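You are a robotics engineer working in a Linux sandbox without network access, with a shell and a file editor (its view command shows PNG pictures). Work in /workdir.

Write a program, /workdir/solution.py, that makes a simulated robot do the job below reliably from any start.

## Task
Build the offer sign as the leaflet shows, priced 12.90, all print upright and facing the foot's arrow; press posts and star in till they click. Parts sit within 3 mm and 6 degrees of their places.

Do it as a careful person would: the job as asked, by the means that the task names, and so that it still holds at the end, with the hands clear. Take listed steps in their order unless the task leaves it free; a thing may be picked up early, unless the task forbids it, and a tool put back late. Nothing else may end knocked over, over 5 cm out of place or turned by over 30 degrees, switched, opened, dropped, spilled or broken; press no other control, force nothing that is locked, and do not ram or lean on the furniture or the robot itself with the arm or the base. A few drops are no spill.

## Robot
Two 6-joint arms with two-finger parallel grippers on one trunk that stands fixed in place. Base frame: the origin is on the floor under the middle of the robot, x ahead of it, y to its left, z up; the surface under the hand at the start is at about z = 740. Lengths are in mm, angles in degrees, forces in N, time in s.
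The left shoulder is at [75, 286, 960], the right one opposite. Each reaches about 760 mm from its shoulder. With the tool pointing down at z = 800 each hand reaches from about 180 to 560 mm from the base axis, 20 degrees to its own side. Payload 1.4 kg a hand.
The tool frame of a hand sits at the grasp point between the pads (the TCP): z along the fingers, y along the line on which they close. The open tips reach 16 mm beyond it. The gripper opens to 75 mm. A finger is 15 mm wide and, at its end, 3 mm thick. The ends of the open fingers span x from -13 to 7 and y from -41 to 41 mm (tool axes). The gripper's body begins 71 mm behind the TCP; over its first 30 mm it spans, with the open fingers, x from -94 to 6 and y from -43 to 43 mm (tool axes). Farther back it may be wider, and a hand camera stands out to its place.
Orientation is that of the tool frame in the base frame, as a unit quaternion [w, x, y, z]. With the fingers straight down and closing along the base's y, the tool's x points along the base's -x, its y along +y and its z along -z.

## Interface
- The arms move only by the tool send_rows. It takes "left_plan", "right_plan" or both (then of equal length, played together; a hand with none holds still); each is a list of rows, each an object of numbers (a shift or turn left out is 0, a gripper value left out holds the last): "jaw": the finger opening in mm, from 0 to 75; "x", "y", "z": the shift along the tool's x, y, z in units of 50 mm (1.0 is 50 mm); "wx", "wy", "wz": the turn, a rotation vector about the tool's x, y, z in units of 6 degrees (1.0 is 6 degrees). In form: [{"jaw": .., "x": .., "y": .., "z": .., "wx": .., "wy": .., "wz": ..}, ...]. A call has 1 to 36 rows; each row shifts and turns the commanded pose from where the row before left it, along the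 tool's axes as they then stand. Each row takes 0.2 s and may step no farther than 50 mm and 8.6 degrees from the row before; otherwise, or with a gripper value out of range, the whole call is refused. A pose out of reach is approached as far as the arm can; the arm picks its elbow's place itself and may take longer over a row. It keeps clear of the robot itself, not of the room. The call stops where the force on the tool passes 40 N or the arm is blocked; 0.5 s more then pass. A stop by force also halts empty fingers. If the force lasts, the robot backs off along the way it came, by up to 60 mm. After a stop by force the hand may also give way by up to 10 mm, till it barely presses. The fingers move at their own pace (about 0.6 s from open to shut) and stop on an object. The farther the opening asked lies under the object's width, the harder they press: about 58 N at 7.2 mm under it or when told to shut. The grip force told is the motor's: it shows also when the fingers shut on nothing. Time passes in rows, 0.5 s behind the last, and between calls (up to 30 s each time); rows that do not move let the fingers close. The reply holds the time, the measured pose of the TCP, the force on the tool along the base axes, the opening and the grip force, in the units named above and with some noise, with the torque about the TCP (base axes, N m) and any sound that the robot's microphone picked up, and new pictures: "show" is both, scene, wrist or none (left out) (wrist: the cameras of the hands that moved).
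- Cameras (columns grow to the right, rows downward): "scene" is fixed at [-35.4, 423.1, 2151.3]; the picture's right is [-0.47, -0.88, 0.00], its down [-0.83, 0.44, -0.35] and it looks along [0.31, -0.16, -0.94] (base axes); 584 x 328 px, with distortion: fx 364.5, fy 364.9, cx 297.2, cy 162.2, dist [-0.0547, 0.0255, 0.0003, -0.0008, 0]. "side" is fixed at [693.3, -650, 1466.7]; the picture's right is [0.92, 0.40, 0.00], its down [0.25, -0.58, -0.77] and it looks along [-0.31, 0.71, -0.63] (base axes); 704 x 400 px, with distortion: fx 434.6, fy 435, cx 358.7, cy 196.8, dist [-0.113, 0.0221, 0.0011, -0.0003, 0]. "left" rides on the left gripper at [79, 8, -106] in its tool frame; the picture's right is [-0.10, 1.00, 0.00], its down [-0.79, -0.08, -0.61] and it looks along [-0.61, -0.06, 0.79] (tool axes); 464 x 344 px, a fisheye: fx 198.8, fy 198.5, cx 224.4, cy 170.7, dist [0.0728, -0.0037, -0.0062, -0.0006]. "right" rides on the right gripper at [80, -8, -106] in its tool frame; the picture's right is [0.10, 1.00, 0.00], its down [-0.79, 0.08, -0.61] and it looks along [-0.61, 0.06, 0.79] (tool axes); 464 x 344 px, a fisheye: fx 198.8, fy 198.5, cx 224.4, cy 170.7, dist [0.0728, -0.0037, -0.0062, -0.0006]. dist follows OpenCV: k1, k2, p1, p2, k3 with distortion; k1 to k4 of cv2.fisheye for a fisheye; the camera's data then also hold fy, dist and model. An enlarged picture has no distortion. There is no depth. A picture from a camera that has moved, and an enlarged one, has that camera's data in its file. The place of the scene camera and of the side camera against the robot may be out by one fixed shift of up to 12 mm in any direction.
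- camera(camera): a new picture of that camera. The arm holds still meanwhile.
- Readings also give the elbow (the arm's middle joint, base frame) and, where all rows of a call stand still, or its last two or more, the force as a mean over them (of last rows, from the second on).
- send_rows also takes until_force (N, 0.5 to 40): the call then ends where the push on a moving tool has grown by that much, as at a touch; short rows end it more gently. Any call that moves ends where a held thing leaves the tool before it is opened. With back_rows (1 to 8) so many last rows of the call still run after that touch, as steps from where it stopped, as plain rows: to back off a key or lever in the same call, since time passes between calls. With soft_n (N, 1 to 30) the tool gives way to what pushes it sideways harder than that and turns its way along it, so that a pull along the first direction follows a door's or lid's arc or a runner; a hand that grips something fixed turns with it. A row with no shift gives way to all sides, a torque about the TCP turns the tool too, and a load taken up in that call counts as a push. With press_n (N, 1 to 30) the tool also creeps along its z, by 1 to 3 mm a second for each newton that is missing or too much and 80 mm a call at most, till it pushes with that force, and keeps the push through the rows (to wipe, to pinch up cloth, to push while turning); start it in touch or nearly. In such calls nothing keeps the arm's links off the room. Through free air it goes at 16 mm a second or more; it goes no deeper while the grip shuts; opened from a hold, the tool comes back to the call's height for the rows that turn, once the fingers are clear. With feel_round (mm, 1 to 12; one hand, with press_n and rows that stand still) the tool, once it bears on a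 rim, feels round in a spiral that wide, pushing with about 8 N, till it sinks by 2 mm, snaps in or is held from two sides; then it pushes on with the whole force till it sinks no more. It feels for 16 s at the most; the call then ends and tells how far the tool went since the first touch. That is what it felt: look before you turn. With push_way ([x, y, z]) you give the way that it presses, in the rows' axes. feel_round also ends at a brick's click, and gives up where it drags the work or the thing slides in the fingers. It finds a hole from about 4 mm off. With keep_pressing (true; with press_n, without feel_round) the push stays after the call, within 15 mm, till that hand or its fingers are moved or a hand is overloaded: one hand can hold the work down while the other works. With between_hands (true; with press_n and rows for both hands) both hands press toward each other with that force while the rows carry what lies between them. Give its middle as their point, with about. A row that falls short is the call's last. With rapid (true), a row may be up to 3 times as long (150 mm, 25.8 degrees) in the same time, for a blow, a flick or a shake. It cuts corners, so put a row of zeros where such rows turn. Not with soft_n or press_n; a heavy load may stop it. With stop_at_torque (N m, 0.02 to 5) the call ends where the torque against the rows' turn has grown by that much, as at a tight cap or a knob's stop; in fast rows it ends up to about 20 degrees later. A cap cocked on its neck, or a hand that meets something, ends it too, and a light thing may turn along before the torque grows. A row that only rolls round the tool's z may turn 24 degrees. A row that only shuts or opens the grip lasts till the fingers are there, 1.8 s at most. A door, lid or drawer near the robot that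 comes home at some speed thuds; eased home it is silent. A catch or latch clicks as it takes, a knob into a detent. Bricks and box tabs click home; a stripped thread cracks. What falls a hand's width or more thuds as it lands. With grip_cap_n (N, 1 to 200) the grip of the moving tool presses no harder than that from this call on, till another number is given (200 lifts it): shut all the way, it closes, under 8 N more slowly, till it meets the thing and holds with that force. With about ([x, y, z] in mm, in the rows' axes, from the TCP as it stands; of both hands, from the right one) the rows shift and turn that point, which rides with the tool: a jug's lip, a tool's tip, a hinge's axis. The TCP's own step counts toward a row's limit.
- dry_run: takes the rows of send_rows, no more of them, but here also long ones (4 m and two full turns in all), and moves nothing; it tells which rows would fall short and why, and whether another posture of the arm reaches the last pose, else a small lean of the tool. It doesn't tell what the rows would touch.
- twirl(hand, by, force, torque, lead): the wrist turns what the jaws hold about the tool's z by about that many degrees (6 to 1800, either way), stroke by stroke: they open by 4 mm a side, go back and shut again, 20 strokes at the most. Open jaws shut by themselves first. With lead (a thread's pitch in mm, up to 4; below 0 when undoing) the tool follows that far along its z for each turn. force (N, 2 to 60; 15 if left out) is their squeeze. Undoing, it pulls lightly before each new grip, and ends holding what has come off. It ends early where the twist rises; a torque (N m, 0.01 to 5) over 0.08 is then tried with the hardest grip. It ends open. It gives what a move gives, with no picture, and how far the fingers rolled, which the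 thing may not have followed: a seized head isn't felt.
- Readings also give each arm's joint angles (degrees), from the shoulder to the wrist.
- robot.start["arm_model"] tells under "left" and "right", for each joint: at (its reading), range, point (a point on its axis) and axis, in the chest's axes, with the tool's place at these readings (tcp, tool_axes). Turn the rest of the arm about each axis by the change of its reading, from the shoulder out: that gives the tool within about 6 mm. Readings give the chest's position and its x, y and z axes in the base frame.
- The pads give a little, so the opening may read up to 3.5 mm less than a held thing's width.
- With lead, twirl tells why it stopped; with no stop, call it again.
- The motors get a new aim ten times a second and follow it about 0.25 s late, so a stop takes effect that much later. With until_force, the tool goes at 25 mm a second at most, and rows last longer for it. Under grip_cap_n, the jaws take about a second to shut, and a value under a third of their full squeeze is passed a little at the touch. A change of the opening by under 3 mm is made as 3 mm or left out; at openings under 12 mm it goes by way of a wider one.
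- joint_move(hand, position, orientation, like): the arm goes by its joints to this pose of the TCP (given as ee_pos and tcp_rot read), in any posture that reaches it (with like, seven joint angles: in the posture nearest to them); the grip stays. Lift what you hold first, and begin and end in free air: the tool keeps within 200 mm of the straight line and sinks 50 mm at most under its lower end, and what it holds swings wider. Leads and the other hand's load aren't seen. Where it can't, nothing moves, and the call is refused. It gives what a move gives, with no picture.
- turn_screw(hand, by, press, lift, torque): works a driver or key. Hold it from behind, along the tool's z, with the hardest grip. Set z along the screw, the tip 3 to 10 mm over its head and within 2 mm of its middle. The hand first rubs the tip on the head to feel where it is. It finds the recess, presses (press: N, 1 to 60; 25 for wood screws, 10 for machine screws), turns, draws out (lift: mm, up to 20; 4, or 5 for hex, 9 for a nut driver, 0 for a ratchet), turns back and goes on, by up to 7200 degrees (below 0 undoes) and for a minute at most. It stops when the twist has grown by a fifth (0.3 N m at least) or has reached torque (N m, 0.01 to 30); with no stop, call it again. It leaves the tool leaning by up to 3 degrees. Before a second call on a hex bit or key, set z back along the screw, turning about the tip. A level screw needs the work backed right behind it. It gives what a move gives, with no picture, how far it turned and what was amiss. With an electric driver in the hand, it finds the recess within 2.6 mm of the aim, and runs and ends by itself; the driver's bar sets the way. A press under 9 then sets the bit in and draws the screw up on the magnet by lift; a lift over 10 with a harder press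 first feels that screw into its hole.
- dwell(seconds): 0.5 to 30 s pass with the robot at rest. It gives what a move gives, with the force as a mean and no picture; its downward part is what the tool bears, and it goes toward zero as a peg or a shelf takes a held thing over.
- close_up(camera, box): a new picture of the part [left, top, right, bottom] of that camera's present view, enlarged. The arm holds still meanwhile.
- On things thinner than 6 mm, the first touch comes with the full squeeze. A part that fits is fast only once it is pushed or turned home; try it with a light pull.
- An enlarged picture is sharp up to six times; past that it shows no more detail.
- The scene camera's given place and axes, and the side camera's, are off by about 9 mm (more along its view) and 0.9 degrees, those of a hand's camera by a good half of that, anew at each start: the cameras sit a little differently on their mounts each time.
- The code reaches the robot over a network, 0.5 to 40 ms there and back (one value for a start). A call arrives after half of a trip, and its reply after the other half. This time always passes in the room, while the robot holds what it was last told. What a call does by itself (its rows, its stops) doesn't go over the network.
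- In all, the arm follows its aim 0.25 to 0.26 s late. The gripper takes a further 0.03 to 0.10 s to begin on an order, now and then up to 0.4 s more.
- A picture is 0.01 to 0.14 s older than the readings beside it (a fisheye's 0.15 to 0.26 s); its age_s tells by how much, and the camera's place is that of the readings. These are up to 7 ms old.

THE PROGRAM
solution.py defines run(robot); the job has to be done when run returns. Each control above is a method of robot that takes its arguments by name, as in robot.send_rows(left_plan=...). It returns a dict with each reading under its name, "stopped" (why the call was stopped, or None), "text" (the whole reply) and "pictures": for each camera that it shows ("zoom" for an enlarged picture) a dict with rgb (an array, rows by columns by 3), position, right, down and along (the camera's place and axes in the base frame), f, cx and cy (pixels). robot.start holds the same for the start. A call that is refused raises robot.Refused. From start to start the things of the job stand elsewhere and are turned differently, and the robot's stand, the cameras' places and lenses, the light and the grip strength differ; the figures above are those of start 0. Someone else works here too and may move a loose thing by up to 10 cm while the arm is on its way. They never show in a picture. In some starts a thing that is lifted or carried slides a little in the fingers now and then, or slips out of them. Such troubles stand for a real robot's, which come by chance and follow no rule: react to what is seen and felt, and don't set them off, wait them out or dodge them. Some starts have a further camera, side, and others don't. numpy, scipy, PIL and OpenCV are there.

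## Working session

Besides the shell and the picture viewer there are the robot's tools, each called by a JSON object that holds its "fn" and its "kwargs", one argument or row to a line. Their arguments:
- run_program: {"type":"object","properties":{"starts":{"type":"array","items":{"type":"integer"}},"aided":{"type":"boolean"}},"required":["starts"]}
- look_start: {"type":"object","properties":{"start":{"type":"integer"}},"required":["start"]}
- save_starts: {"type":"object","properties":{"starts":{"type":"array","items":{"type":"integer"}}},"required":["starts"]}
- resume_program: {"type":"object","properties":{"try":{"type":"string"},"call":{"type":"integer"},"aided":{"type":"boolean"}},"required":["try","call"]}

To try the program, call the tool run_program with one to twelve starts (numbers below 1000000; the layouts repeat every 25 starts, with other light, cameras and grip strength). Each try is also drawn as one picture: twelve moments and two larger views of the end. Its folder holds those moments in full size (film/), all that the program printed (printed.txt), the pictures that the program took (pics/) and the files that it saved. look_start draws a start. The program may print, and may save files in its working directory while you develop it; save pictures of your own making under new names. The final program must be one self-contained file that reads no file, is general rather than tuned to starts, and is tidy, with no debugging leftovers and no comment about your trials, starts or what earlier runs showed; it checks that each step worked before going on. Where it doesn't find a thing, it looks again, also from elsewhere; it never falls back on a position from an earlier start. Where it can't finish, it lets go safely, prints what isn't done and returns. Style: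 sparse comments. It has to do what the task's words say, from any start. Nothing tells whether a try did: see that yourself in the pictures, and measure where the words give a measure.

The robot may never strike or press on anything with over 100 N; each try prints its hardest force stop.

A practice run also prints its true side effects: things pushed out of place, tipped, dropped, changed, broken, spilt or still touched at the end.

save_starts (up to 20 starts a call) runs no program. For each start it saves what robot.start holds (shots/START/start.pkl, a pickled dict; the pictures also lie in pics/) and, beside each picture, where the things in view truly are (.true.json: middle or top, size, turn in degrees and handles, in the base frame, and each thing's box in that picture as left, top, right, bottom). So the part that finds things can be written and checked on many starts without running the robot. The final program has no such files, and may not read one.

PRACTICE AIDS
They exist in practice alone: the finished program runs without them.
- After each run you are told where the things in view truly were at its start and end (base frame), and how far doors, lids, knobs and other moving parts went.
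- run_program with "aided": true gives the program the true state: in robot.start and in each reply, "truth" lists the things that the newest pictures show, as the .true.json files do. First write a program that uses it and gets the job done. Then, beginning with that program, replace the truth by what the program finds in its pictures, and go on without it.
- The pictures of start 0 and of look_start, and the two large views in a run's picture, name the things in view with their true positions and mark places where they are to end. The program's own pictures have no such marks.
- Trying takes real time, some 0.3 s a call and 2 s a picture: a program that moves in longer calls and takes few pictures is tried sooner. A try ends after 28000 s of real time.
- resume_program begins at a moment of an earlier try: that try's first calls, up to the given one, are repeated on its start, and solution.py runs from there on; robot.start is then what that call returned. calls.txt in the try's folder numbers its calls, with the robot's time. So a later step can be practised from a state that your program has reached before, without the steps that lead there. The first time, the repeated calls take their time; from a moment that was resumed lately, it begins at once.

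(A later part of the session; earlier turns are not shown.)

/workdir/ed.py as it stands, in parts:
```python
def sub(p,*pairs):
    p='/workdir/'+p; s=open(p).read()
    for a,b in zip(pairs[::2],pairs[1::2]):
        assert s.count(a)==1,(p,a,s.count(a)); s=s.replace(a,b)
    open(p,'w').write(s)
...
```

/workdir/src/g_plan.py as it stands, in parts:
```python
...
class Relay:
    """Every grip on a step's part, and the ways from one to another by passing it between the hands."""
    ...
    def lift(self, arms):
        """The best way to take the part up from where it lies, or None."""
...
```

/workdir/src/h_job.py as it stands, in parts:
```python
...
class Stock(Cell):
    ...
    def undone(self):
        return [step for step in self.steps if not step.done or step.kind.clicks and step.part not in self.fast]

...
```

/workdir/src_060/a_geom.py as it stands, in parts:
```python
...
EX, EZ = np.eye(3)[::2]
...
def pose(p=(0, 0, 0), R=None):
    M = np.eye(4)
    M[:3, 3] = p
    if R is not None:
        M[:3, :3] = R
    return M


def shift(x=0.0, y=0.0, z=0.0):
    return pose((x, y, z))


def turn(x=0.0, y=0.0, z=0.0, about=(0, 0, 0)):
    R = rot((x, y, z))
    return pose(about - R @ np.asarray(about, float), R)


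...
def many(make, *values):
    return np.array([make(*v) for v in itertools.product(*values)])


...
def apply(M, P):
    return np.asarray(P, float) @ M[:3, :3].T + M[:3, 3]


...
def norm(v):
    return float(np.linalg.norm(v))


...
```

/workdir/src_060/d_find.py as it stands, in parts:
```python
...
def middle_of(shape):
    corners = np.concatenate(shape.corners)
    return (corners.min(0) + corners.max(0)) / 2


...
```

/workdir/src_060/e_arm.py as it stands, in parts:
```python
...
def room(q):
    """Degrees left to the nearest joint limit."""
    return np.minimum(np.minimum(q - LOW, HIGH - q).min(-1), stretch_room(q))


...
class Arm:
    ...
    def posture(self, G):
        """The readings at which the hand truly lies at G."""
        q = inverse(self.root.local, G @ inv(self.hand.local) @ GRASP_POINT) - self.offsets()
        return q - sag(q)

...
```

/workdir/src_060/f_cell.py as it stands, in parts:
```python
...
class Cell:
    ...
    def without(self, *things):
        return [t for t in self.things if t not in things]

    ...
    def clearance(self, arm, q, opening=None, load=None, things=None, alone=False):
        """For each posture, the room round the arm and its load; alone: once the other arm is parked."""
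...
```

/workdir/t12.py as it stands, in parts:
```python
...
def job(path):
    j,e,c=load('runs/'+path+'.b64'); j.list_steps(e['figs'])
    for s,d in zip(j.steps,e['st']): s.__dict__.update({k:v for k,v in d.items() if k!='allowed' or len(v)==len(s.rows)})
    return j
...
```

```bash
cd /workdir && cat src/j_rescue.py src/k_run.py
```

```text
class Job(Builder):
    def which_way(self, step, views):
        """The turn of a part's frame that fits these views best, and whether that is sure."""
        part, before, trials = step.part, step.part.local, []
        scene = self.things + self.hands()
        for T in step.kind.turns:
            part.local, belief = before @ T, Belief()
            belief.loosen(part, (2.5, 2.5, 4, 2, 2, 2), pivot=middle_of(part.shape))
            fit = Fit(belief, [(view, [part]) for view in views], scene, 600)
            match = max(step.mark.match(view, part.pose, scene) for view in views) if step.mark else 0
            trials.append((fit.evidence(part) + 100 * max(match - 0.6, 0), match, T))
        log('  which way', np.array([t[0] for t in trials]), np.array([100 * t[1] for t in trials]))
        (score, match, T), *others = sorted(trials, key=lambda trial: -trial[0])
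        part.local = before
        return T, all(match > max(other[1] + 0.15, 0.55) if step.mark else score > other[0] + 4 for other in others)

    def check_print(self, step):
        """Looks from either side which way round a part stands; if that stays open, it is settled in the hand."""
        part, points = step.part, outline(step.part)
        for way in ((0, -1, 1.2), (0, 1, 1.2), (0.4, -1, 0.8)):
            arm = self.visit(points, part.pose[:3, :3] @ way)
            if arm:
                self.look([arm], points, self.family(part.chain()[-1]), tag='print')
                T, sure = self.which_way(step, [self.picture(arm, points)])
                if sure:
                    part.local = part.local @ T
                    return
        self.fallen.add(part)

    def places(self, step):
        """Where a part may stand inside other things: each with its parent and its pose there."""
        places = [self.homes[step.part]] if step.part in self.homes else []
        if step.way and step.way.corner is not None:
            host, seat = self.host(step)
            places += [(host, seat @ shift(z=z)) for z in np.arange(0, step.depth, 5)]
        return places

    def close_in(self, hull, part):
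        """Adds near views of where the part seems to lie to the hull, and returns them."""
        views, points = [], outline(part)
        for arm, way in itertools.product(sorted(self.arms, key=lambda arm: norm(arm.base[:3, 3] - points.mean(0))),
                                          ((0, 0, 1), (-0.5, 0.9, 1), (-0.5, -0.9, 1))):
            if len(views) < 3 and self.face(arm, points, [way]):
                self.register(self.panorama(arm), 500)
                views.append(self.picture(arm, np.r_[points + 20, points - 20]).freeze())
                hull.add(views[-1], self.without(part) + self.hands())
        for arm in self.arms:
            self.park(arm)
        return views

    def hunt(self, step):
        """Finds a part that has fallen."""
        part, hull = step.part, Hull(step.part.shape, self.things, self.table)
        for view in itertools.chain(self.overview(), *map(self.tour, self.arms)):
            hull.add(view.freeze(), self.things + self.hands())
        guess, lying = hull.likeliest()
        places = [(hull.rate((parent.pose @ local)[None])[0], parent, local) for parent, local in self.places(step)]
        score, parent, local = max(places, key=lambda place: place[0], default=(-1, None, None))
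        log('hunt', part.name, '%.2f' % guess, 'place %.2f' % score); keep(self, hull, 'far')
        self.things, middle = self.things + [part], middle_of(part.shape)
        if score > max(guess - 0.1, 0.25):
            part.parent, part.local = parent, local
            self.belief.loosen(part, 2 * SEATED, keep=0)
            step.entered = parent not in self.blocks
            return self.fallen.discard(part)
        step.entered = False
        for _ in range(3):
            if guess < -0.1:
                break
            part.local = lying
            views = self.close_in(hull, part)
            score, part.local = hull.rest(apply(lying, middle)[:2])
            keep(self, hull, 'near')
            if views:
                part.local = part.local @ self.which_way(step, views)[0]
                self.belief.loosen(part, (2.5, 2.5, 2.5, 2, 2, 2), 0, middle)
                fit = self.fit([(view, [part]) for view in views]); trace(fit, 'found')
                log('found', '%.2f %.2f' % (score, fit.support(part)), apply(part.pose, middle), 'up', 10 * part.pose[2, :3], 'true', [t['centre'] for n, T in truths().items() for t in T if part.name.split()[-1] in n and norm(apply(part.pose, middle) - t['centre']) < 60])
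                if score > -0.1 and fit.support(part) + score / 2 > 0.45:
                    if np.all(np.abs(delta(laid(part.shape, part.local), part.local)) < 2.5):
                        part.local = laid(part.shape, part.local)
                    return self.belief.loosen(part, (2, 2, 2, 1, 1, 1), 0, middle)
            hull.rule_out(apply(part.local, middle)[:2])
            guess, lying = hull.likeliest()
        self.lose(part)
        raise Trouble(f'the {part.name} has fallen and is not to be found')

    def touch(self, arm, touch, part, force):
        """Presses the shut fingertips down on a part."""
        self.park(self.other(arm))
        self.travel(arm, arm.posture(shift(z=40) @ part.pose @ touch), jaw=0)
        self.look([arm], outline(part), [part], doubt=lambda: self.belief.loosen(part, 6 * SEATED), tag='touch')
        self.glide(arm, shift(z=10) @ part.pose @ touch, 8, rest=2)
        self.settle(arm, shift(z=10) @ part.pose @ touch, 2, PAD, 3)
        self.glide(arm, part.pose @ touch, 5, free=False)
        arm.bear(arm.strain(-force * EZ, arm.hand.pose[:3, 3]), 3, 2)
        log('touch', delta(part.pose @ touch, arm.hand.pose))

    def lift_off(self, arm):
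        arm.relax()
        self.glide(arm, shift(z=40) @ arm.hand.pose, 8, free=False)

    def push_home(self, step):
        """Frees a part that has jammed in the grooves; tells the cameras that see it then."""
        step.pressed += 1
        push = best_push(self, step.part)
        if push:
            self.touch(*push, step.part, 3 + 3 * step.pressed)
            self.lift_off(push[0])
        arm = self.visit(outline(step.part), *apply(turn(z=yaw_of(self.foot.pose)), [(0, 1, 0.6), (0, -1, 0.6)]))
        return [arm] if arm else []

    def rake(self, part, holds):
        """Draws a fallen part along under the shut fingertips."""
        try:
            arm, touch, move = best_raking(self, part, holds)
            self.touch(arm, touch, part, 5)
        finally:
            self.lose(part)
        path = many(lambda t: shift(*t * move) @ arm.hand.pose, np.linspace(0, 1, int(norm(move) / 6) + 1)[1:])
        q = arm.posture(path)
        arm.play(q, arm.strain(3 * move / norm(move) - 5 * EZ, path[:, :3, 3], q=q), 2)
        log('raked', delta(path[-1], arm.hand.pose))
        self.lift_off(arm)

    def identify(self, step):
        """Shows a part to the other hand's camera, side by side, till it is sure which way round it is held."""
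        part, arm, shown = step.part, step.way.arm, []
        watcher, face = self.other(arm), step.mark.corner if step.mark else np.eye(4)
        toward = np.array([-0.4, -arm.mirror[0], 0.6])
        sides = [-(part.local @ T @ face)[:3, 1] for T in step.kind.turns]
        for side in sides if len(sides) > 1 else ():
            if any(side @ other > 0.7 for other in shown):
                continue
            shown.append(side)
            self.park(watcher)
            q = self.stations(arm)
            H = arm.links(q)[-1]
            merit = H[:, :3, :3] @ side @ toward - np.abs(H[:, 1, 3]) / 1000 - np.abs(q - arm.q).sum(1) / 2000
            self.travel(arm, *q[np.argsort(-merit)[:4]])
            if self.face(watcher, outline(part), [arm.hand.pose[:3, :3] @ side]):
                self.check_grip(step, self.arms, outline(part), tag='show')
                T, sure = self.which_way(step, [self.picture(eye, outline(part)) for eye in self.arms])
                part.local, step.way = part.local @ T, step.way._replace(grip=inv(T) @ step.way.grip)
                self.shake(step, IN_HAND, keep=0)
                if sure:
                    break
        else:
            if len(sides) > 1:
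                raise Trouble(f'it is not clear which way round the {part.name} is')
        self.fallen.discard(part)

    def regrip(self, step):
        """Gets a part, however it lies or is held, into a grip that it can be put in with."""
        part, relay = step.part, Relay(self, step)
        if part.parent not in self.hands():
            way = relay.lift(self.arms)
            for _ in range(3):
                if part.parent is None and (way is None or way.merit < -25 or step.misses > 2):
                    self.rake(part, relay.holds)
                    self.hunt(step)
                    way, step.misses = relay.lift(self.arms), 0
            if way is None:
                raise Trouble(f'no hand can take up the {part.name}')
            log('== lift', way.arm.side, way.index, 'm%.0f' % way.merit, 'tilt %.0f' % (180 - tilt_of(part.pose @ way.take)))
            self.pick(step, way)
        if part in self.fallen:
            self.identify(step)
        for _ in range(4):
            arm, (index, off) = step.way.arm, relay.nearest(inv(part.local))
            step.way = step.way._replace(index=index, grip=relay.holds[index])
            log('  holds', arm.side, index, 'off %.1f' % off, 'direct %.0f' % relay.direct[arm][index], 'value %.0f' % relay.values[arm][index])
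            if off < 12 and not self.precarious(step) and relay.direct[arm][index] >= relay.values[arm][index] - 5 > -np.inf:
                return
            meeting = relay.meeting(arm)
            if meeting is None:
                return
            log('== pass', meeting[1].arm.side, meeting[1].index, 'm%.0f' % meeting[1].merit)
            self.park(self.other(arm))
            self.travel(arm, meeting[0])
            self.check_grip(step, [arm], outline(part), tag='offer')
            self.pick(step, meeting[1])

    def put_in(self, step):
        """Takes a part to its seat; tells the cameras that see it there, or none if it has not got so far."""
        if step.part in self.fallen or step.part.parent in self.hands() and self.precarious(step):
            self.regrip(step)
        if step.part.parent in self.blocks:
            self.place_block(step)
        way = self.choose(step)
        for remedy in (self.place_foot, lambda: self.regrip(step))[::-1 if step.part.parent in self.hands() else 1]:
            if way is None or way.merit < 0:
                remedy()
                way = self.choose(step)
        if step is not self.undone()[0]:
            return []
        if way is None:
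            raise Trouble(f'no hand can bring the {step.part.name} to its seat')
        if way.arm.held is step.part:
            step.way = way
        else:
            self.pick(step, way)
        eyes = self.watch(step)[0] if step.entered else self.insert(step)
        if eyes:
            self.lower(step)
            self.let_go(step)
        step.values[step.indices == way.index] -= 4  # should it come to another try
        return eyes

    def do(self, step):
        for _ in range(4):
            eyes = self.push_home(step) if step.entered and step.kind.jams and step.pressed < 3 else self.put_in(step)
            step.done = bool(eyes) and self.seated(step, eyes)
            if step is not next(iter(self.undone()), None):
                return
        raise Trouble(f'the {step.part.name} does not go home')

    def retreat(self, arm):
        """Takes a hand, with the part that it may hold, out of whatever it is at."""
        arm.relax()
        step = next((step for step in self.steps if step.part is arm.held), None)
        if arm.held in (self.foot, *self.blocks):
            self.leave(arm)
        elif step and arm.opening < 2:
            self.lose(arm.held)
            arm.held, arm.weight = None, 0.0
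        elif step and step.way.corner is not None and self.depth(step) > min(0.6 * step.depth, 30) and norm(self.tip(step)[:2]) < 6:
            self.let_go(step)
        elif not arm.held and self.clearance(arm, arm.q)[0] < 10:
            arm.hold(3, jaw=min(arm.opening + 12, 75))
        for _ in range(8):
            if self.clearance(arm, arm.q, load=arm.load(), alone=bool(arm.held))[0] < 15:
                G = arm.hand.pose
                inward = (arm.base - G)[:3, 3] * [1, 1, 0]
                ways = [EZ, 0.7 * (EZ + inward / norm(inward)), -G[:3, 2]][:3 - bool(arm.held)]
                here, higher = self.clearance(arm, arm.posture(np.array([G, shift(z=25) @ G])))
                if higher < min(here - 3, 8):  # something is overhead
                    ways += [apply(turn(z=yaw), (0.95, 0, 0.3)) for yaw in range(0, 360, 30)]
                ways = np.array([[shift(*d * way) @ G for d in (12, 25)] for way in ways])
                free = [self.clearance(arm, q, load=arm.load()).sum() + 5 * min(room(q[1]), 0) for q in arm.posture(ways)]
                self.glide(arm, ways[np.argmax(free), 1], 8, free=False)

    def recover(self):
        """Frees the hands of all but the part whose turn it is, and looks where everything is."""
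        for arm in sorted(self.arms, key=lambda arm: bool(arm.held)):
            self.retreat(arm)
        for arm in self.arms:
            if arm.held and arm.held is not self.undone()[0].part:
                self.put_down(arm)
        self.take_stock()

    def persist(self, action, *arguments):
        for attempt in range(TRIES):
            try:
                if attempt:
                    self.recover()
                for step in self.undone():
                    if step.part not in self.things:
                        self.hunt(step)
                return action(*arguments)
            except (Trouble, ValueError, self.robot.Refused) as trouble:
                log('TROUBLE', trouble, '' if isinstance(trouble, Trouble) else traceback.format_exc())
                if attempt == TRIES - 1:
                    raise

    def put_down(self, arm):
        """Sets what a hand holds on a free piece of the table, as low as it can lie."""
        part, count = arm.held, 4000
        sides = np.array([laid(part.shape, pose(R=R)) for R in SIDES])[self.rng.integers(24, size=count)]
        places = flats(self.rng.uniform((250, -400, 0), (650, 450, 360), (count, 3))) @ shift(z=-TABLE) @ sides
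        q = arm.posture(np.stack([shift(z=z) @ places @ inv(part.local) for z in (2, 30)], axis=1))
        fit = (room(q).min(1) > 3) & (inset(self.table, places[:, :3, 3]) > 120)
        places, q = places[fit], q[fit]
        merit = gaps(*arm.balls(q[:, 0], load=arm.load()), self.without(part), 30, 0) - 0.1 * spread(places, middle_of(part.shape)[None])[:, 0, 2]
        best = np.argmax(merit + 5 * np.minimum(self.clearance(arm, q[:, 0], alone=True), 3))
        self.park(self.other(arm))
        self.travel(arm, q[best, 1])
        self.glide(arm, shift(z=-2) @ places[best] @ inv(part.local), 6, free=False, rest=3)
        self.release(arm, part, SPARE, True)
        self.fallen.add(part)

    def build(self):
        self.persist(self.survey)
        self.list_steps(self.persist(self.read_tiles))
        for step in self.steps:
            if step.mark and step.kind is not TILE_KIND:
                self.persist(self.check_print, step)
        self.persist(self.take_stock)
        self.persist(self.place_foot)
        for _ in range(2 * len(self.steps)):
            if not self.undone():
                return
            self.persist(self.do, self.undone()[0])
        raise Trouble('parts keep coming loose')

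    def withdraw(self):
        """Leaves both hands empty and clear of the work."""
        for action, arm in itertools.product((self.retreat, self.put_down, self.park), self.arms):
            try:
                if arm.held or action != self.put_down:
                    action(arm)
            except (Trouble, self.robot.Refused) as trouble:
                print('While leaving off:', trouble)
def run(robot):
    job = Job(robot)
    try:
        job.build()
        print('The sign is built.')
    except Exception as trouble:
        print('Had to stop:', trouble)
        print('Not done:', ', '.join(step.part.name for step in job.undone()) or 'the whole sign')
    job.withdraw()
```

```bash
cd /workdir && cat > t30.py <<'EOF'
from t12 import *
log=print
j=job('064_start316/ck_1120_hull10')
step=j.undone()[0]; part=step.part; print(part.name, apply(part.pose,middle_of(part.shape)))
r=Relay(j,step); w=r.lift(j.arms); print(w and (w.merit,w.index,w.arm.side))
arm=j.arms[1]
T=j.without(part)
for z in (10,25,45):
    G=shift(z=z)@part.pose@r.holds[68]
    for it in range(8):
        c=j.clearance(arm,arm.posture(G),30,things=T)[0]
        if c>=15: break
        inward = (arm.base - G)[:3, 3] * [1, 1, 0]
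        ways = [EZ, 0.7 * (EZ + inward / norm(inward))]
        here, *higher = j.clearance(arm, arm.posture(many(lambda z: shift(z=z) @ G, (0, 25, 50, 75))),30,things=T)
        ds=(12,25)
        if min(higher) < min(here - 3, 5):
            ways += [apply(turn(z=yaw), (0.95, 0, 0.3)) for yaw in range(0, 360, 30)]
        ways = np.array([[shift(*d * way) @ G for d in ds] for way in ways])
        free = [j.clearance(arm, q,30,things=T).sum() + 5 * min(room(q[1]), 0) for q in arm.posture(ways)]
        print(G[:3,3].round(),'here %.1f'%here,np.round(higher),len(ways),np.argmax(free),np.round(free), 'room %.1f'%room(arm.posture(G)))
        G=ways[np.argmax(free),1]
    print('end',c,G[:3,3])
EOF
timeout 500 python3 t30.py; grep -n "def travel" -A70 src/f_cell.py | head -150
```

```text
star [366.9  124.99 750.11]
(np.float64(5.899295610230515), np.int64(68), 'left')
[345.  99. 776.] here 9.8 [12.  8.  8.] 2 1 [-53.  12.] room -3.8
[335.  85. 794.] here 1.5 [ 1.  1. -0.] 2 0 [  3. -23.] room 12.0
[335.  85. 819.] here 1.5 [ 1. -0. -4.] 14 7 [ -11.  -23. -100.  -88.  -70.  -65.  -40.    5.  -13.  -28.  -32.  -26.  -18.  -18.] room 5.6
[314.  97. 826.] here 3.2 [ 2.  1. -5.] 14 7 [-17. -13. -77. -71. -66. -62. -60.  29.  15.  -1. -18. -27. -15.   3.] room 4.5
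end 19.076448059082033 [293.69 108.96 833.7 ]
[345.  99. 791.] here 11.9 [9. 8. 2.] 14 8 [-65.  12. -78. -64. -47. -37. -37. -18.  21.   7.   3.   1. -10. -83.] room -13.1
[321.  99. 799.] here 7.3 [7. 7. 1.] 14 7 [ 13. -10. -56. -45. -42. -40. -40.  30.  14.  -3. -19. -16.  -4.  14.] room 7.1
end 18.785752868652345 [300.67 111.33 806.2 ]
[345.  99. 811.] here 11.1 [ 8.  4. -3.] 14 8 [-80.  10. -88. -77. -62. -53. -54. -55.  20.   7.   3.  -3. -23. -92.] room -16.5
[321.  99. 819.] here 7.3 [ 7.  2. -2.] 14 7 [-30. -10. -70. -61. -60. -56. -54.  26.  14.  -3. -19. -17.  -4.  -5.] room 1.3
end 18.77644500732422 [300.67 111.33 826.2 ]
188:    def travel(self, arm, *goals, jaw=None):
189-        """Takes the arm to the first of these postures that it finds a way to."""
190-        arm.resync()
191-        for margin, goal in itertools.product((22, 10), goals):
192-            path = self.route(arm, goal, max(jaw or 0, arm.opening), margin)
193-            if path:
194-                return arm.follow(path, jaw=jaw, rest=2)
195-        raise Trouble(f'the {arm.side} arm found no free way')
196-
197-    def glide(self, arm, G, speed=14.0, **options):
198-        """Moves the hand straight to a pose."""
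199-        here = arm.hand.pose
200-        count = int(norm(delta(here, G)) / 8) + 1
201-        arm.follow([arm.nearest(blend(here, G, t)) for t in np.arange(1, count + 1) / count], speed, **options)
202-
203-    def settle(self, arm, G, tolerance=1.0, point=(0, 0, 0), tries=8):
204-        """Nudges the joints until a point of the hand lies where it does at G; tells how far off it stays."""
205-        for attempt in range(tries + 1):
206-            miss = norm((apply(G, point) - apply(arm.hand.pose, point)) * [1, 1, 0.6])
207-            change = arm.nearest(G) - arm.q
208-            if (miss < tolerance and np.abs(change[3:]).max() < 1.0) or attempt == tries:
209-                return miss
210-            hang = arm.hang(arm.q)
211-            lead = arm.lead() - hang
212-            slack = np.sign(change) * np.clip(0.7 * FRICTION - np.sign(change) * lead, 0, 1.2 * FRICTION)
213-            aim = arm.q + hang + np.clip(lead + 0.7 * change + slack * (np.abs(change) > 0.2), -2.5, 2.5)
214-            arm.send([aim] * (3 if arm.q[2] < 50 else 1))  # stretched out, the arm is slow to come to rest
215-
216-    def park(self, arm):
217-        goals = (LOADED_PARKS if arm.held else PARKS) * arm.mirror
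218-        goals = [q for q in goals if self.clearance(arm, q, load=arm.load(), alone=True)[0] > 12]
219-        goals.sort(key=lambda q: -min(self.over_table(arm, q), 90))
220-        if not goals or np.abs(arm.q - goals[0]).max() > 5:
221-            self.travel(arm, *goals)
222-
223-    def viewpoints(self, arm, points, ways, busy=None):
224-        """Postures, the best first, in which the camera sees the points from about one of these directions.
225-
226-        busy: postures that the other arm is going to take."""
227-        middle, count = (points.max(0) + points.min(0)) / 2, 12000
228-        ways = np.array(ways) / np.linalg.norm(ways, axis=1)[:, None]
229-        d = ways[self.rng.integers(len(ways), size=count)] + self.rng.normal(0, 0.5, (count, 3))
230-        d /= np.linalg.norm(d, axis=1)[:, None]
231-        stretch, askance = self.rng.uniform(1, 2.4, count), self.rng.uniform(-35, 35, count)
232-        side = cross(d, self.rng.normal(size=(count, 3)))
233-        side /= np.linalg.norm(side, axis=1)[:, None]
234-        C = np.tile(np.eye(4), (count, 1, 1))
235-        C[:, :3] = np.dstack([side, cross(side, d), -d, middle + d * stretch[:, None] * max(140, 0.7 * norm(np.ptp(points, axis=0)))])
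236-        q = arm.posture(C @ spin(0, self.rng.uniform(-36, -12, count)) @ spin(1, askance) @ inv(arm.camera.local))
237-        merit = (d @ ways.T).max(1) - 0.2 * stretch - (askance / 90) ** 2 - np.abs(q - arm.q).sum(1) / 2000
238-        order = np.array([k for k in np.argsort(-merit) if room(q[k]) > 3 and d[k, 2] > 0.1], int)
239-        other, safe = self.other(arm), []
240-        Q, s = other.balls(other.q if busy is None else np.vstack([other.q, busy]), load=other.load(), shoulder=True)
241-        while len(order) and len(safe) < 30:
242-            batch, order = order[:80], order[80:]
243-            gap = self.clearance(arm, q[batch], load=arm.load(), alone=True)
244-            gap = np.minimum(gap, apart(*arm.balls(q[batch], shoulder=True), Q, s))
245-            merit[batch] -= np.maximum(60 - gap, 0) / 100
246-            safe += list(batch[gap > 32])
247-        for k in safe:
248-            eye = C[k, :3, 3]
249-            length = np.linalg.norm(points - eye, axis=1)
250-            depth = cast(eye, (points - eye) / length[:, None], self.things + [other.hand, *other.fingers])[0]
251-            blocked = (cdist(np.linspace(eye, middle, 12), Q[0][s > 16]) - s[s > 16]).min() < 5
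252-            merit[k] -= 0.7 * np.mean(depth < length - 25) + blocked
253-        return list(q[sorted(safe, key=lambda k: -merit[k])])
254-
255-    def stations(self, arm):
256-        """Postures in which an arm holds its load well clear over the table, within the other arm's reach."""
257-        G = np.tile(np.eye(4), (4000, 1, 1))
258-        G[:, :3, :3] = Rotation.from_quat(self.rng.normal(size=(len(G), 4))).as_matrix()
```

```bash
cd /workdir && grep -n -i "trouble\|== lift\|retreat" runs/064_start316/printed.txt | tail -20
```

```text
(no output)
```

```bash
cd /workdir && python3 - <<'EOF'
from ed import *
sub('src/j_rescue.py','''                here, higher = self.clearance(arm, arm.posture(np.array([G, shift(z=25) @ G])))
                if higher < min(here - 3, 8):  # something is overhead
''','''                here, *higher = self.clearance(arm, arm.posture(many(lambda z: shift(z=z) @ G, (0, 25, 50, 75))))
                if min(higher) < min(here - 3, 5):  # something is overhead
''')
EOF
grep -n "overhead" src/*.py; cat ed.py; ls runs/064_start316 | head -40; cat lg.sh
```

```text
src/g_plan.py:277:                    overhead = hand_gaps(many(lambda z: shift(z=z) @ G[k], range(45, 170, 15)), opening, things).min() < 3
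src/g_plan.py:278:                    options.append(Way(merit[k] + leeway(gap) - 0.3 * back - 10 * overhead, arm, k, take, take, None, None, 0))
src/j_rescue.py:237:                if min(higher) < min(here - 3, 5):  # something is overhead
def sub(p,*pairs):
    p='/workdir/'+p; s=open(p).read()
    for a,b in zip(pairs[::2],pairs[1::2]):
        assert s.count(a)==1,(p,a,s.count(a)); s=s.replace(a,b)
    open(p,'w').write(s)
def between(p,a,b,new):
    p='/workdir/'+p; s=open(p).read(); assert s.count(a)==1,(p,a,s.count(a)); i=s.index(a); k=s.index(b,i+1) if b else len(s)
    open(p,'w').write(s[:i]+new+s[k:])
calls.txt
ck_0153_step0.b64
ck_0210_hull01.b64
ck_0227_hull02.b64
ck_0281_hull03.b64
ck_0296_hull04.b64
ck_0362_step1.b64
ck_0433_step2.b64
ck_0479_step3.b64
ck_0536_hull05.b64
ck_0550_hull06.b64
ck_0606_hull07.b64
ck_0620_hull08.b64
ck_0710_step4.b64
ck_0759_step5.b64
ck_0809_step6.b64
ck_0858_step7.b64
ck_0906_step8.b64
ck_0977_step9.b64
ck_1022_step10.b64
ck_1106_hull09.b64
ck_1120_hull10.b64
film
film.png
h_01_far.jpg
h_02_near.jpg
h_03_far.jpg
h_04_near.jpg
h_05_far.jpg
h_06_near.jpg
h_07_far.jpg
h_08_near.jpg
h_09_far.jpg
h_10_near.jpg
log.txt
o_001_search_scene.jpg
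o_002_search_scene.jpg
o_003_search_scene.jpg
o_004_mount_left.jpg
o_005_tour_left.jpg
#!/bin/bash
# lg.sh RUN [pattern]
grep -E "${2:-==|hover [0-9]|guide|seated \[|click|TROUBLE|!}" runs/$1/log.txt | sed 's/^\[\([0-9]*\) [0-9]*s\]/\1/; s/  */ /g; s/\[ /[/g; s/\] hand \[.*/]/; s/\. \]/]/g' | cut -c1-${W:-140}
```

```bash
cd /workdir && ./lg.sh 064_start316 "TROUBLE|== lift|hunt|found" | tail -30; ./lg.sh 064_start318 "TROUBLE|== lift|hunt|found" | tail
```

```text
227 found 0.78 0.76 [565.7 -235.2 759.8] up [0.3 -9.9 -1.3] true [[564.0, -234.0, 760.0]]
227 == lift right 265 m10 tilt 23
240 TROUBLE the right arm was stopped: stopped in row 8 (right hand): the held thing left the tool; the commanded pose is now the measured o
281 hunt post 0.78 place -0.42
296 fit#80 found d3.2 post 82/68
296 found 0.81 0.82 [564.5 -234.9 760] up [-0.3 9.9 -1.3] true [[563.0, -234.0, 760.0]]
296 == lift right 267 m10 tilt 23
484 TROUBLE the price cassette is not where it was 
496 TROUBLE the price cassette is not where it was 
536 hunt price cassette 0.69 place -1.00
550 fit#145 found d1.2 pricc 47/32
550 found 0.75 0.47 [474.9 335.5 775.6] up [-0.1 -0.3 10] true [[472.0, 335.0, 778.0]]
550 == lift left 41 m18 tilt 15
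565 TROUBLE the left arm was stopped: stopped in row 13 (left hand): the held thing left the tool; the commanded pose is now the measured on
606 hunt price cassette 0.75 place -1.00
620 fit#164 found d1.9 pricc 69/52
620 found 0.84 0.69 [427.3 312.2 748.3] up [-0. 10. 0.] true [[425.0, 312.0, 749.0]]
620 == lift left 181 m0 tilt 0
1066 TROUBLE dropped on purpose 
1106 hunt star 0.62 place -0.80
1120 fit#281 found d2.6 star 38/38
1120 found 0.65 0.38 [366.6 123.7 749.7] up [0.3 -9.9 -1.6] true [[365.0, 124.0, 749.0]]
1120 == lift right 68 m5 tilt 6
1121 TROUBLE the right arm found no free way 
1128 == lift right 68 m5 tilt 6
1144 TROUBLE the star is not where it was 
1259 TROUBLE the star is not where it was 
1310 TROUBLE the star is not where it was 
1351 TROUBLE the star is not where it was 
1393 TROUBLE the foot is not where it was 
793 found 0.74 0.45 [459.4 58.1 743.8] up [0.2 -10. -0.3] true [[463.0, 50.0, 742.0]]
837 hunt header slat 0.73 place -0.61
851 fit#202 found d1.5 heads 72/49
851 found 0.78 0.72 [483. 150.7 741.3] up [0. -10. -0.] true [[489.0, 142.0, 742.0]]
851 == lift left 187 m1 tilt 0
920 TROUBLE the left arm found no free way 
1015 hunt top rail 0.75 place -1.00
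1030 fit#246 found d2.0 top 49/49
1030 found 0.80 0.49 [566.5 109.4 752.3] up [0.3 0.1 10] true [[572.0, 99.0, 749.0]]
1030 == lift left 12 m5 tilt 32
```

```bash
cd /workdir && ls runs/064_start318/ck* && python3 mk.py src/dbg.py ex/e8.py 064_start318:hull01 064_start316:hull09 && ls -la solution.py
```

```text
runs/064_start318/ck_0091_step0.b64
runs/064_start318/ck_0153_step1.b64
runs/064_start318/ck_0222_step2.b64
runs/064_start318/ck_0258_step3.b64
runs/064_start318/ck_0296_step4.b64
runs/064_start318/ck_0349_step5.b64
runs/064_start318/ck_0398_step6.b64
runs/064_start318/ck_0456_hull01.b64
runs/064_start318/ck_0470_hull02.b64
runs/064_start318/ck_0560_hull03.b64
runs/064_start318/ck_0574_hull04.b64
runs/064_start318/ck_0660_step7.b64
runs/064_start318/ck_0720_step8.b64
runs/064_start318/ck_0778_hull05.b64
runs/064_start318/ck_0793_hull06.b64
runs/064_start318/ck_0837_hull07.b64
runs/064_start318/ck_0851_hull08.b64
runs/064_start318/ck_0969_step9.b64
runs/064_start318/ck_1015_hull09.b64
runs/064_start318/ck_1030_hull10.b64
runs/064_start318/ck_1078_step10.b64
['/workdir/runs/064_start318/ck_0456_hull01.b64', '/workdir/runs/064_start316/ck_1106_hull09.b64']
-rw-r--r-- 1 agent agent 2227302 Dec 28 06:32 solution.py
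```

{"fn": "resume_program", "kwargs": {
  "try": "runs/064_start318",
  "call": 456,
  "aided": true
}}

```text
start 318: the program ran to its end; ended at 1885 s after 532 calls; force stops 0; side effects: none; picture: runs/065_start318/film.png
truly, at the start (base frame, mm): sign foot middle [442.0, 45.0, 757.0], turned 41.0 degrees; name slat middle [491.0, 377.0, 769.0], turned -91.0 degrees; header slat middle [546.0, 376.0, 769.0], turned -91.0 degrees; price cassette middle [361.0, 287.0, 778.0], turned -104.0 degrees; figure nine tile middle [440.0, -181.0, 780.0], turned -87.0 degrees; figure one tile middle [446.0, -321.0, 780.0], turned -87.0 degrees; figure zero tile middle [504.0, -178.0, 780.0], turned -87.0 degrees; figure two tile middle [507.0, -248.0, 780.0], turned -87.0 degrees; top rail middle [637.0, 210.0, 749.0], turned -91.0 degrees; sign post middle [727.0, -282.0, 846.0], turned -53.0 degrees; sign post middle [678.0, -219.0, 846.0], turned -53.0 degrees; sale star middle [436.0, 378.0, 788.0], turned -91.0 degrees; end cap middle [399.0, -632.0, 751.0], turned -178.0 degrees; end cap middle [459.0, -632.0, 751.0], turned -178.0 degrees; figure five tile middle [443.0, -251.0, 780.0], turned -87.0 degrees; figure seven tile middle [510.0, -318.0, 780.0], turned -87.0 degrees
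truly, at the end (base frame, mm): sign foot middle [411.0, 1.0, 757.0], turned 136.0 degrees; name slat middle [411.0, 1.0, 795.0], turned 136.0 degrees; header slat middle [411.0, 1.0, 913.0], turned 136.0 degrees; price cassette middle [411.0, 0.0, 854.0], turned 136.0 degrees; figure nine tile middle [394.0, 16.0, 856.0], turned 136.0 degrees; figure one tile middle [459.0, -47.0, 856.0], turned 136.0 degrees; figure zero tile middle [363.0, 46.0, 856.0], turned 136.0 degrees; figure two tile middle [428.0, -17.0, 856.0], turned 136.0 degrees; top rail middle [411.0, 1.0, 945.0], turned -44.0 degrees; sign post middle [487.0, -73.0, 851.0], turned -44.0 degrees; sign post middle [335.0, 75.0, 851.0], turned -45.0 degrees; sale star middle [411.0, 1.0, 983.0], turned 137.0 degrees
[979 1862s] DONE
```

```bash
cd /workdir && ./lg.sh 065_start318 "TROUBLE|== lift|== rake|hunt|found|== pass" | tail -30
```

```text
487 hunt tile 0.49 place -0.69
501 fit#12 found d0.5 tile 75/59
501 found 0.69 0.75 [468.1 -242.8 764.1] up [0.1 -10. -0] true [[466.0, -251.0, 764.0]]
501 == rake right 37.61869440588835 [-103.9 -60. 0] [272.4 -31. -0.8] 62.621975379324795 [1.3 -21.4 2.4]
544 hunt tile 0.73 place -0.69
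558 fit#27 found d1.0 tile 77/76
558 found 0.82 0.77 [440.8 -292.9 764.6] up [0. -10. 0.2] true [[439.0, -300.0, 764.0]]
558 == lift right 95 m3 tilt 14
589 == pass left 41 m29
610 == pass right 54 m-12
631 == pass left 113 m9
655 == pass right 40 m39
676 TROUBLE the right arm found no free way 
802 == rake left 36.308727131790874 [-60. -103.9 0] [249.5 1.3 23.7] 48.003309034485454 [-4.5 -17.6 9]
850 hunt top rail 0.74 place -1.00
865 fit#101 found d3.5 top 84/70
865 found 0.80 0.84 [575.5 105.2 746.7] up [0. 0. 10.] true [[577.0, 96.0, 749.0]]
865 == lift right 166 m-13 tilt 30
891 == pass left 12 m45
```

{"fn": "resume_program", "kwargs": {
  "try": "runs/064_start316",
  "call": 1106,
  "aided": true
}}

```text
start 316: the program ran to its end; ended at 2340 s after 134 calls; force stops 0; side effects: none; picture: runs/066_start316/film.png
truly, at the start (base frame, mm): sign foot middle [551.0, 130.0, 757.0], turned 0.0 degrees; name slat middle [606.0, 352.0, 769.0], turned -90.0 degrees; header slat middle [661.0, 351.0, 769.0], turned -90.0 degrees; price cassette middle [472.0, 335.0, 778.0], turned -75.0 degrees; figure nine tile middle [390.0, -143.0, 780.0], turned -90.0 degrees; figure one tile middle [390.0, -283.0, 780.0], turned -90.0 degrees; figure zero tile middle [454.0, -143.0, 780.0], turned -90.0 degrees; figure two tile middle [454.0, -213.0, 780.0], turned -90.0 degrees; top rail middle [358.0, 99.0, 749.0], turned 108.0 degrees; sign post middle [582.0, -397.0, 846.0], turned -127.0 degrees; sign post middle [630.0, -333.0, 846.0], turned -127.0 degrees; sale star middle [551.0, 352.0, 788.0], turned -90.0 degrees; figure seven tile middle [454.0, -283.0, 780.0], turned -90.0 degrees; end cap middle [399.0, -682.0, 751.0], turned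 -178.0 degrees; figure five tile middle [390.0, -213.0, 780.0], turned -90.0 degrees; end cap middle [459.0, -682.0, 751.0], turned -178.0 degrees
truly, at the end (base frame, mm): sign foot middle [430.0, -3.0, 757.0], turned 150.0 degrees; name slat middle [430.0, -2.0, 795.0], turned 150.0 degrees; header slat middle [430.0, -2.0, 913.0], turned 150.0 degrees; price cassette middle [430.0, -3.0, 854.0], turned 150.0 degrees; figure nine tile middle [409.0, 9.0, 856.0], turned 150.0 degrees; figure one tile middle [487.0, -37.0, 856.0], turned 150.0 degrees; figure zero tile middle [372.0, 31.0, 856.0], turned 149.0 degrees; figure two tile middle [450.0, -15.0, 856.0], turned 150.0 degrees; top rail middle [429.0, -2.0, 945.0], turned 150.0 degrees; sign post middle [338.0, 51.0, 851.0], turned 150.0 degrees; sign post middle [521.0, -56.0, 851.0], turned 149.0 degrees; sale star middle [429.0, -2.0, 983.0], turned 150.0 degrees
[1229 2316s] DONE
```

```bash
cd /workdir && python3 fin.py && wc solution.py && cp solution.py v/solution_067.py && rm -rf src_067 && cp -r src src_067 && diff v/solution_060.py solution.py; grep -n "truth\|log(\|open(\|pickle\|keep(" solution.py | head
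```

```text
undefined set()
unused {'run'}
unused attrs {'data'}
candidates {'score'}
2832 lines, longest 146 over 140: 2
  2831  17932 146898 solution.py
1656c1656,1657
<                 free = hand_gaps(many(lambda back: G[k] @ shift(z=-back), backs), opening, things) > -0.3
---
>                 poses = many(lambda back: G[k] @ shift(z=-back), backs)
>                 free = np.min([hand_gaps(poses, opening - shut, things) for shut in (0, SPARE / 2, SPARE)], axis=0) > -0.3
1662c1663,1664
<                     options.append(Way(merit[k] + leeway(gap) - 0.3 * back, arm, k, take, take, None, None, 0))
---
>                     overhead = hand_gaps(many(lambda z: shift(z=z) @ G[k], range(45, 170, 15)), opening, things).min() < 3
>                     options.append(Way(merit[k] + leeway(gap) - 0.3 * back - 10 * overhead, arm, k, take, take, None, None, 0))
1723c1725,1726
<     rays = (body[:, None] + around((0, 0, 0), 3) - above).reshape(-1, 3) / 5000
---
>     rays = (body[:, None] + around((0, 0, 0), 3) - above).reshape(-1, 3)
>     rays /= np.linalg.norm(rays, axis=1)[:, None]
1725,1726c1728,1730
<     spots = np.c_[body[:, :2], tops.max(1)][(tops.min(1) > TABLE) & (np.ptp(tops, axis=1) < 7) | (np.arange(len(body)) == body[:, 2].argmax())]
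<     spots, k = cell.rng.choice(spots, count), cell.rng.choice(np.argsort(-gain)[:40], count)
---
>     level, top = (tops.min(1) > TABLE) & (np.ptp(tops, axis=1) < 7), tops.max(1)
>     j, k = cell.rng.choice(np.flatnonzero(top > TABLE), count), cell.rng.choice(np.argsort(-gain)[:40], count)
>     spots, hold = np.c_[body[j, :2], top[j]], 12 * level[j] - (top[j] - top[j].min()) / 4
1731c1735
<     worth = gain[k] / 3 - np.abs(leans[:, 1:]).sum(1) / 15 - np.linalg.norm(spots - body.mean(0), axis=1) / 10
---
>     worth = gain[k] / 3 + hold - np.abs(leans[:, 1:]).sum(1) / 15 - np.linalg.norm(spots - body.mean(0), axis=1) / 10
2080,2081c2084,2086
<         block, figures, points = self.blocks[1], {}, outline(*self.tiles)
<         for way in ((0, -1, 1), (0.5, -1, 1.5), (-0.5, -1, 0.8), (0, 1, 1)):
---
>         block, figures = self.blocks[1], {}
>         for way in ((0, -1, 1), (0, -1, 0.3), (-0.5, -1, 0.6), (0.5, -1, 1.5), (0, 1, 1), (0, 1, 0.3)):
>             points = outline(*[tile for tile in self.tiles if tile not in figures.values()])
2282c2287
<         loose = [self.rail] * (self.rail.parent is None and self.rail not in self.fallen)
---
>         loose = [thing for thing in self.things if thing is self.rail and thing.parent is None and thing.pose[2, 2] > 0.99]
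2748a2754,2756
>                 here, *higher = self.clearance(arm, arm.posture(many(lambda z: shift(z=z) @ G, (0, 25, 50, 75))))
>                 if min(higher) < min(here - 3, 5):  # something is overhead
>                     ways += [apply(turn(z=yaw), (0.95, 0, 0.3)) for yaw in range(0, 360, 30)]
303:    red, green, blue = np.log(smooth + 10).transpose(2, 0, 1)
329:        self.tone = 60 * np.log(smooth + 25)
```

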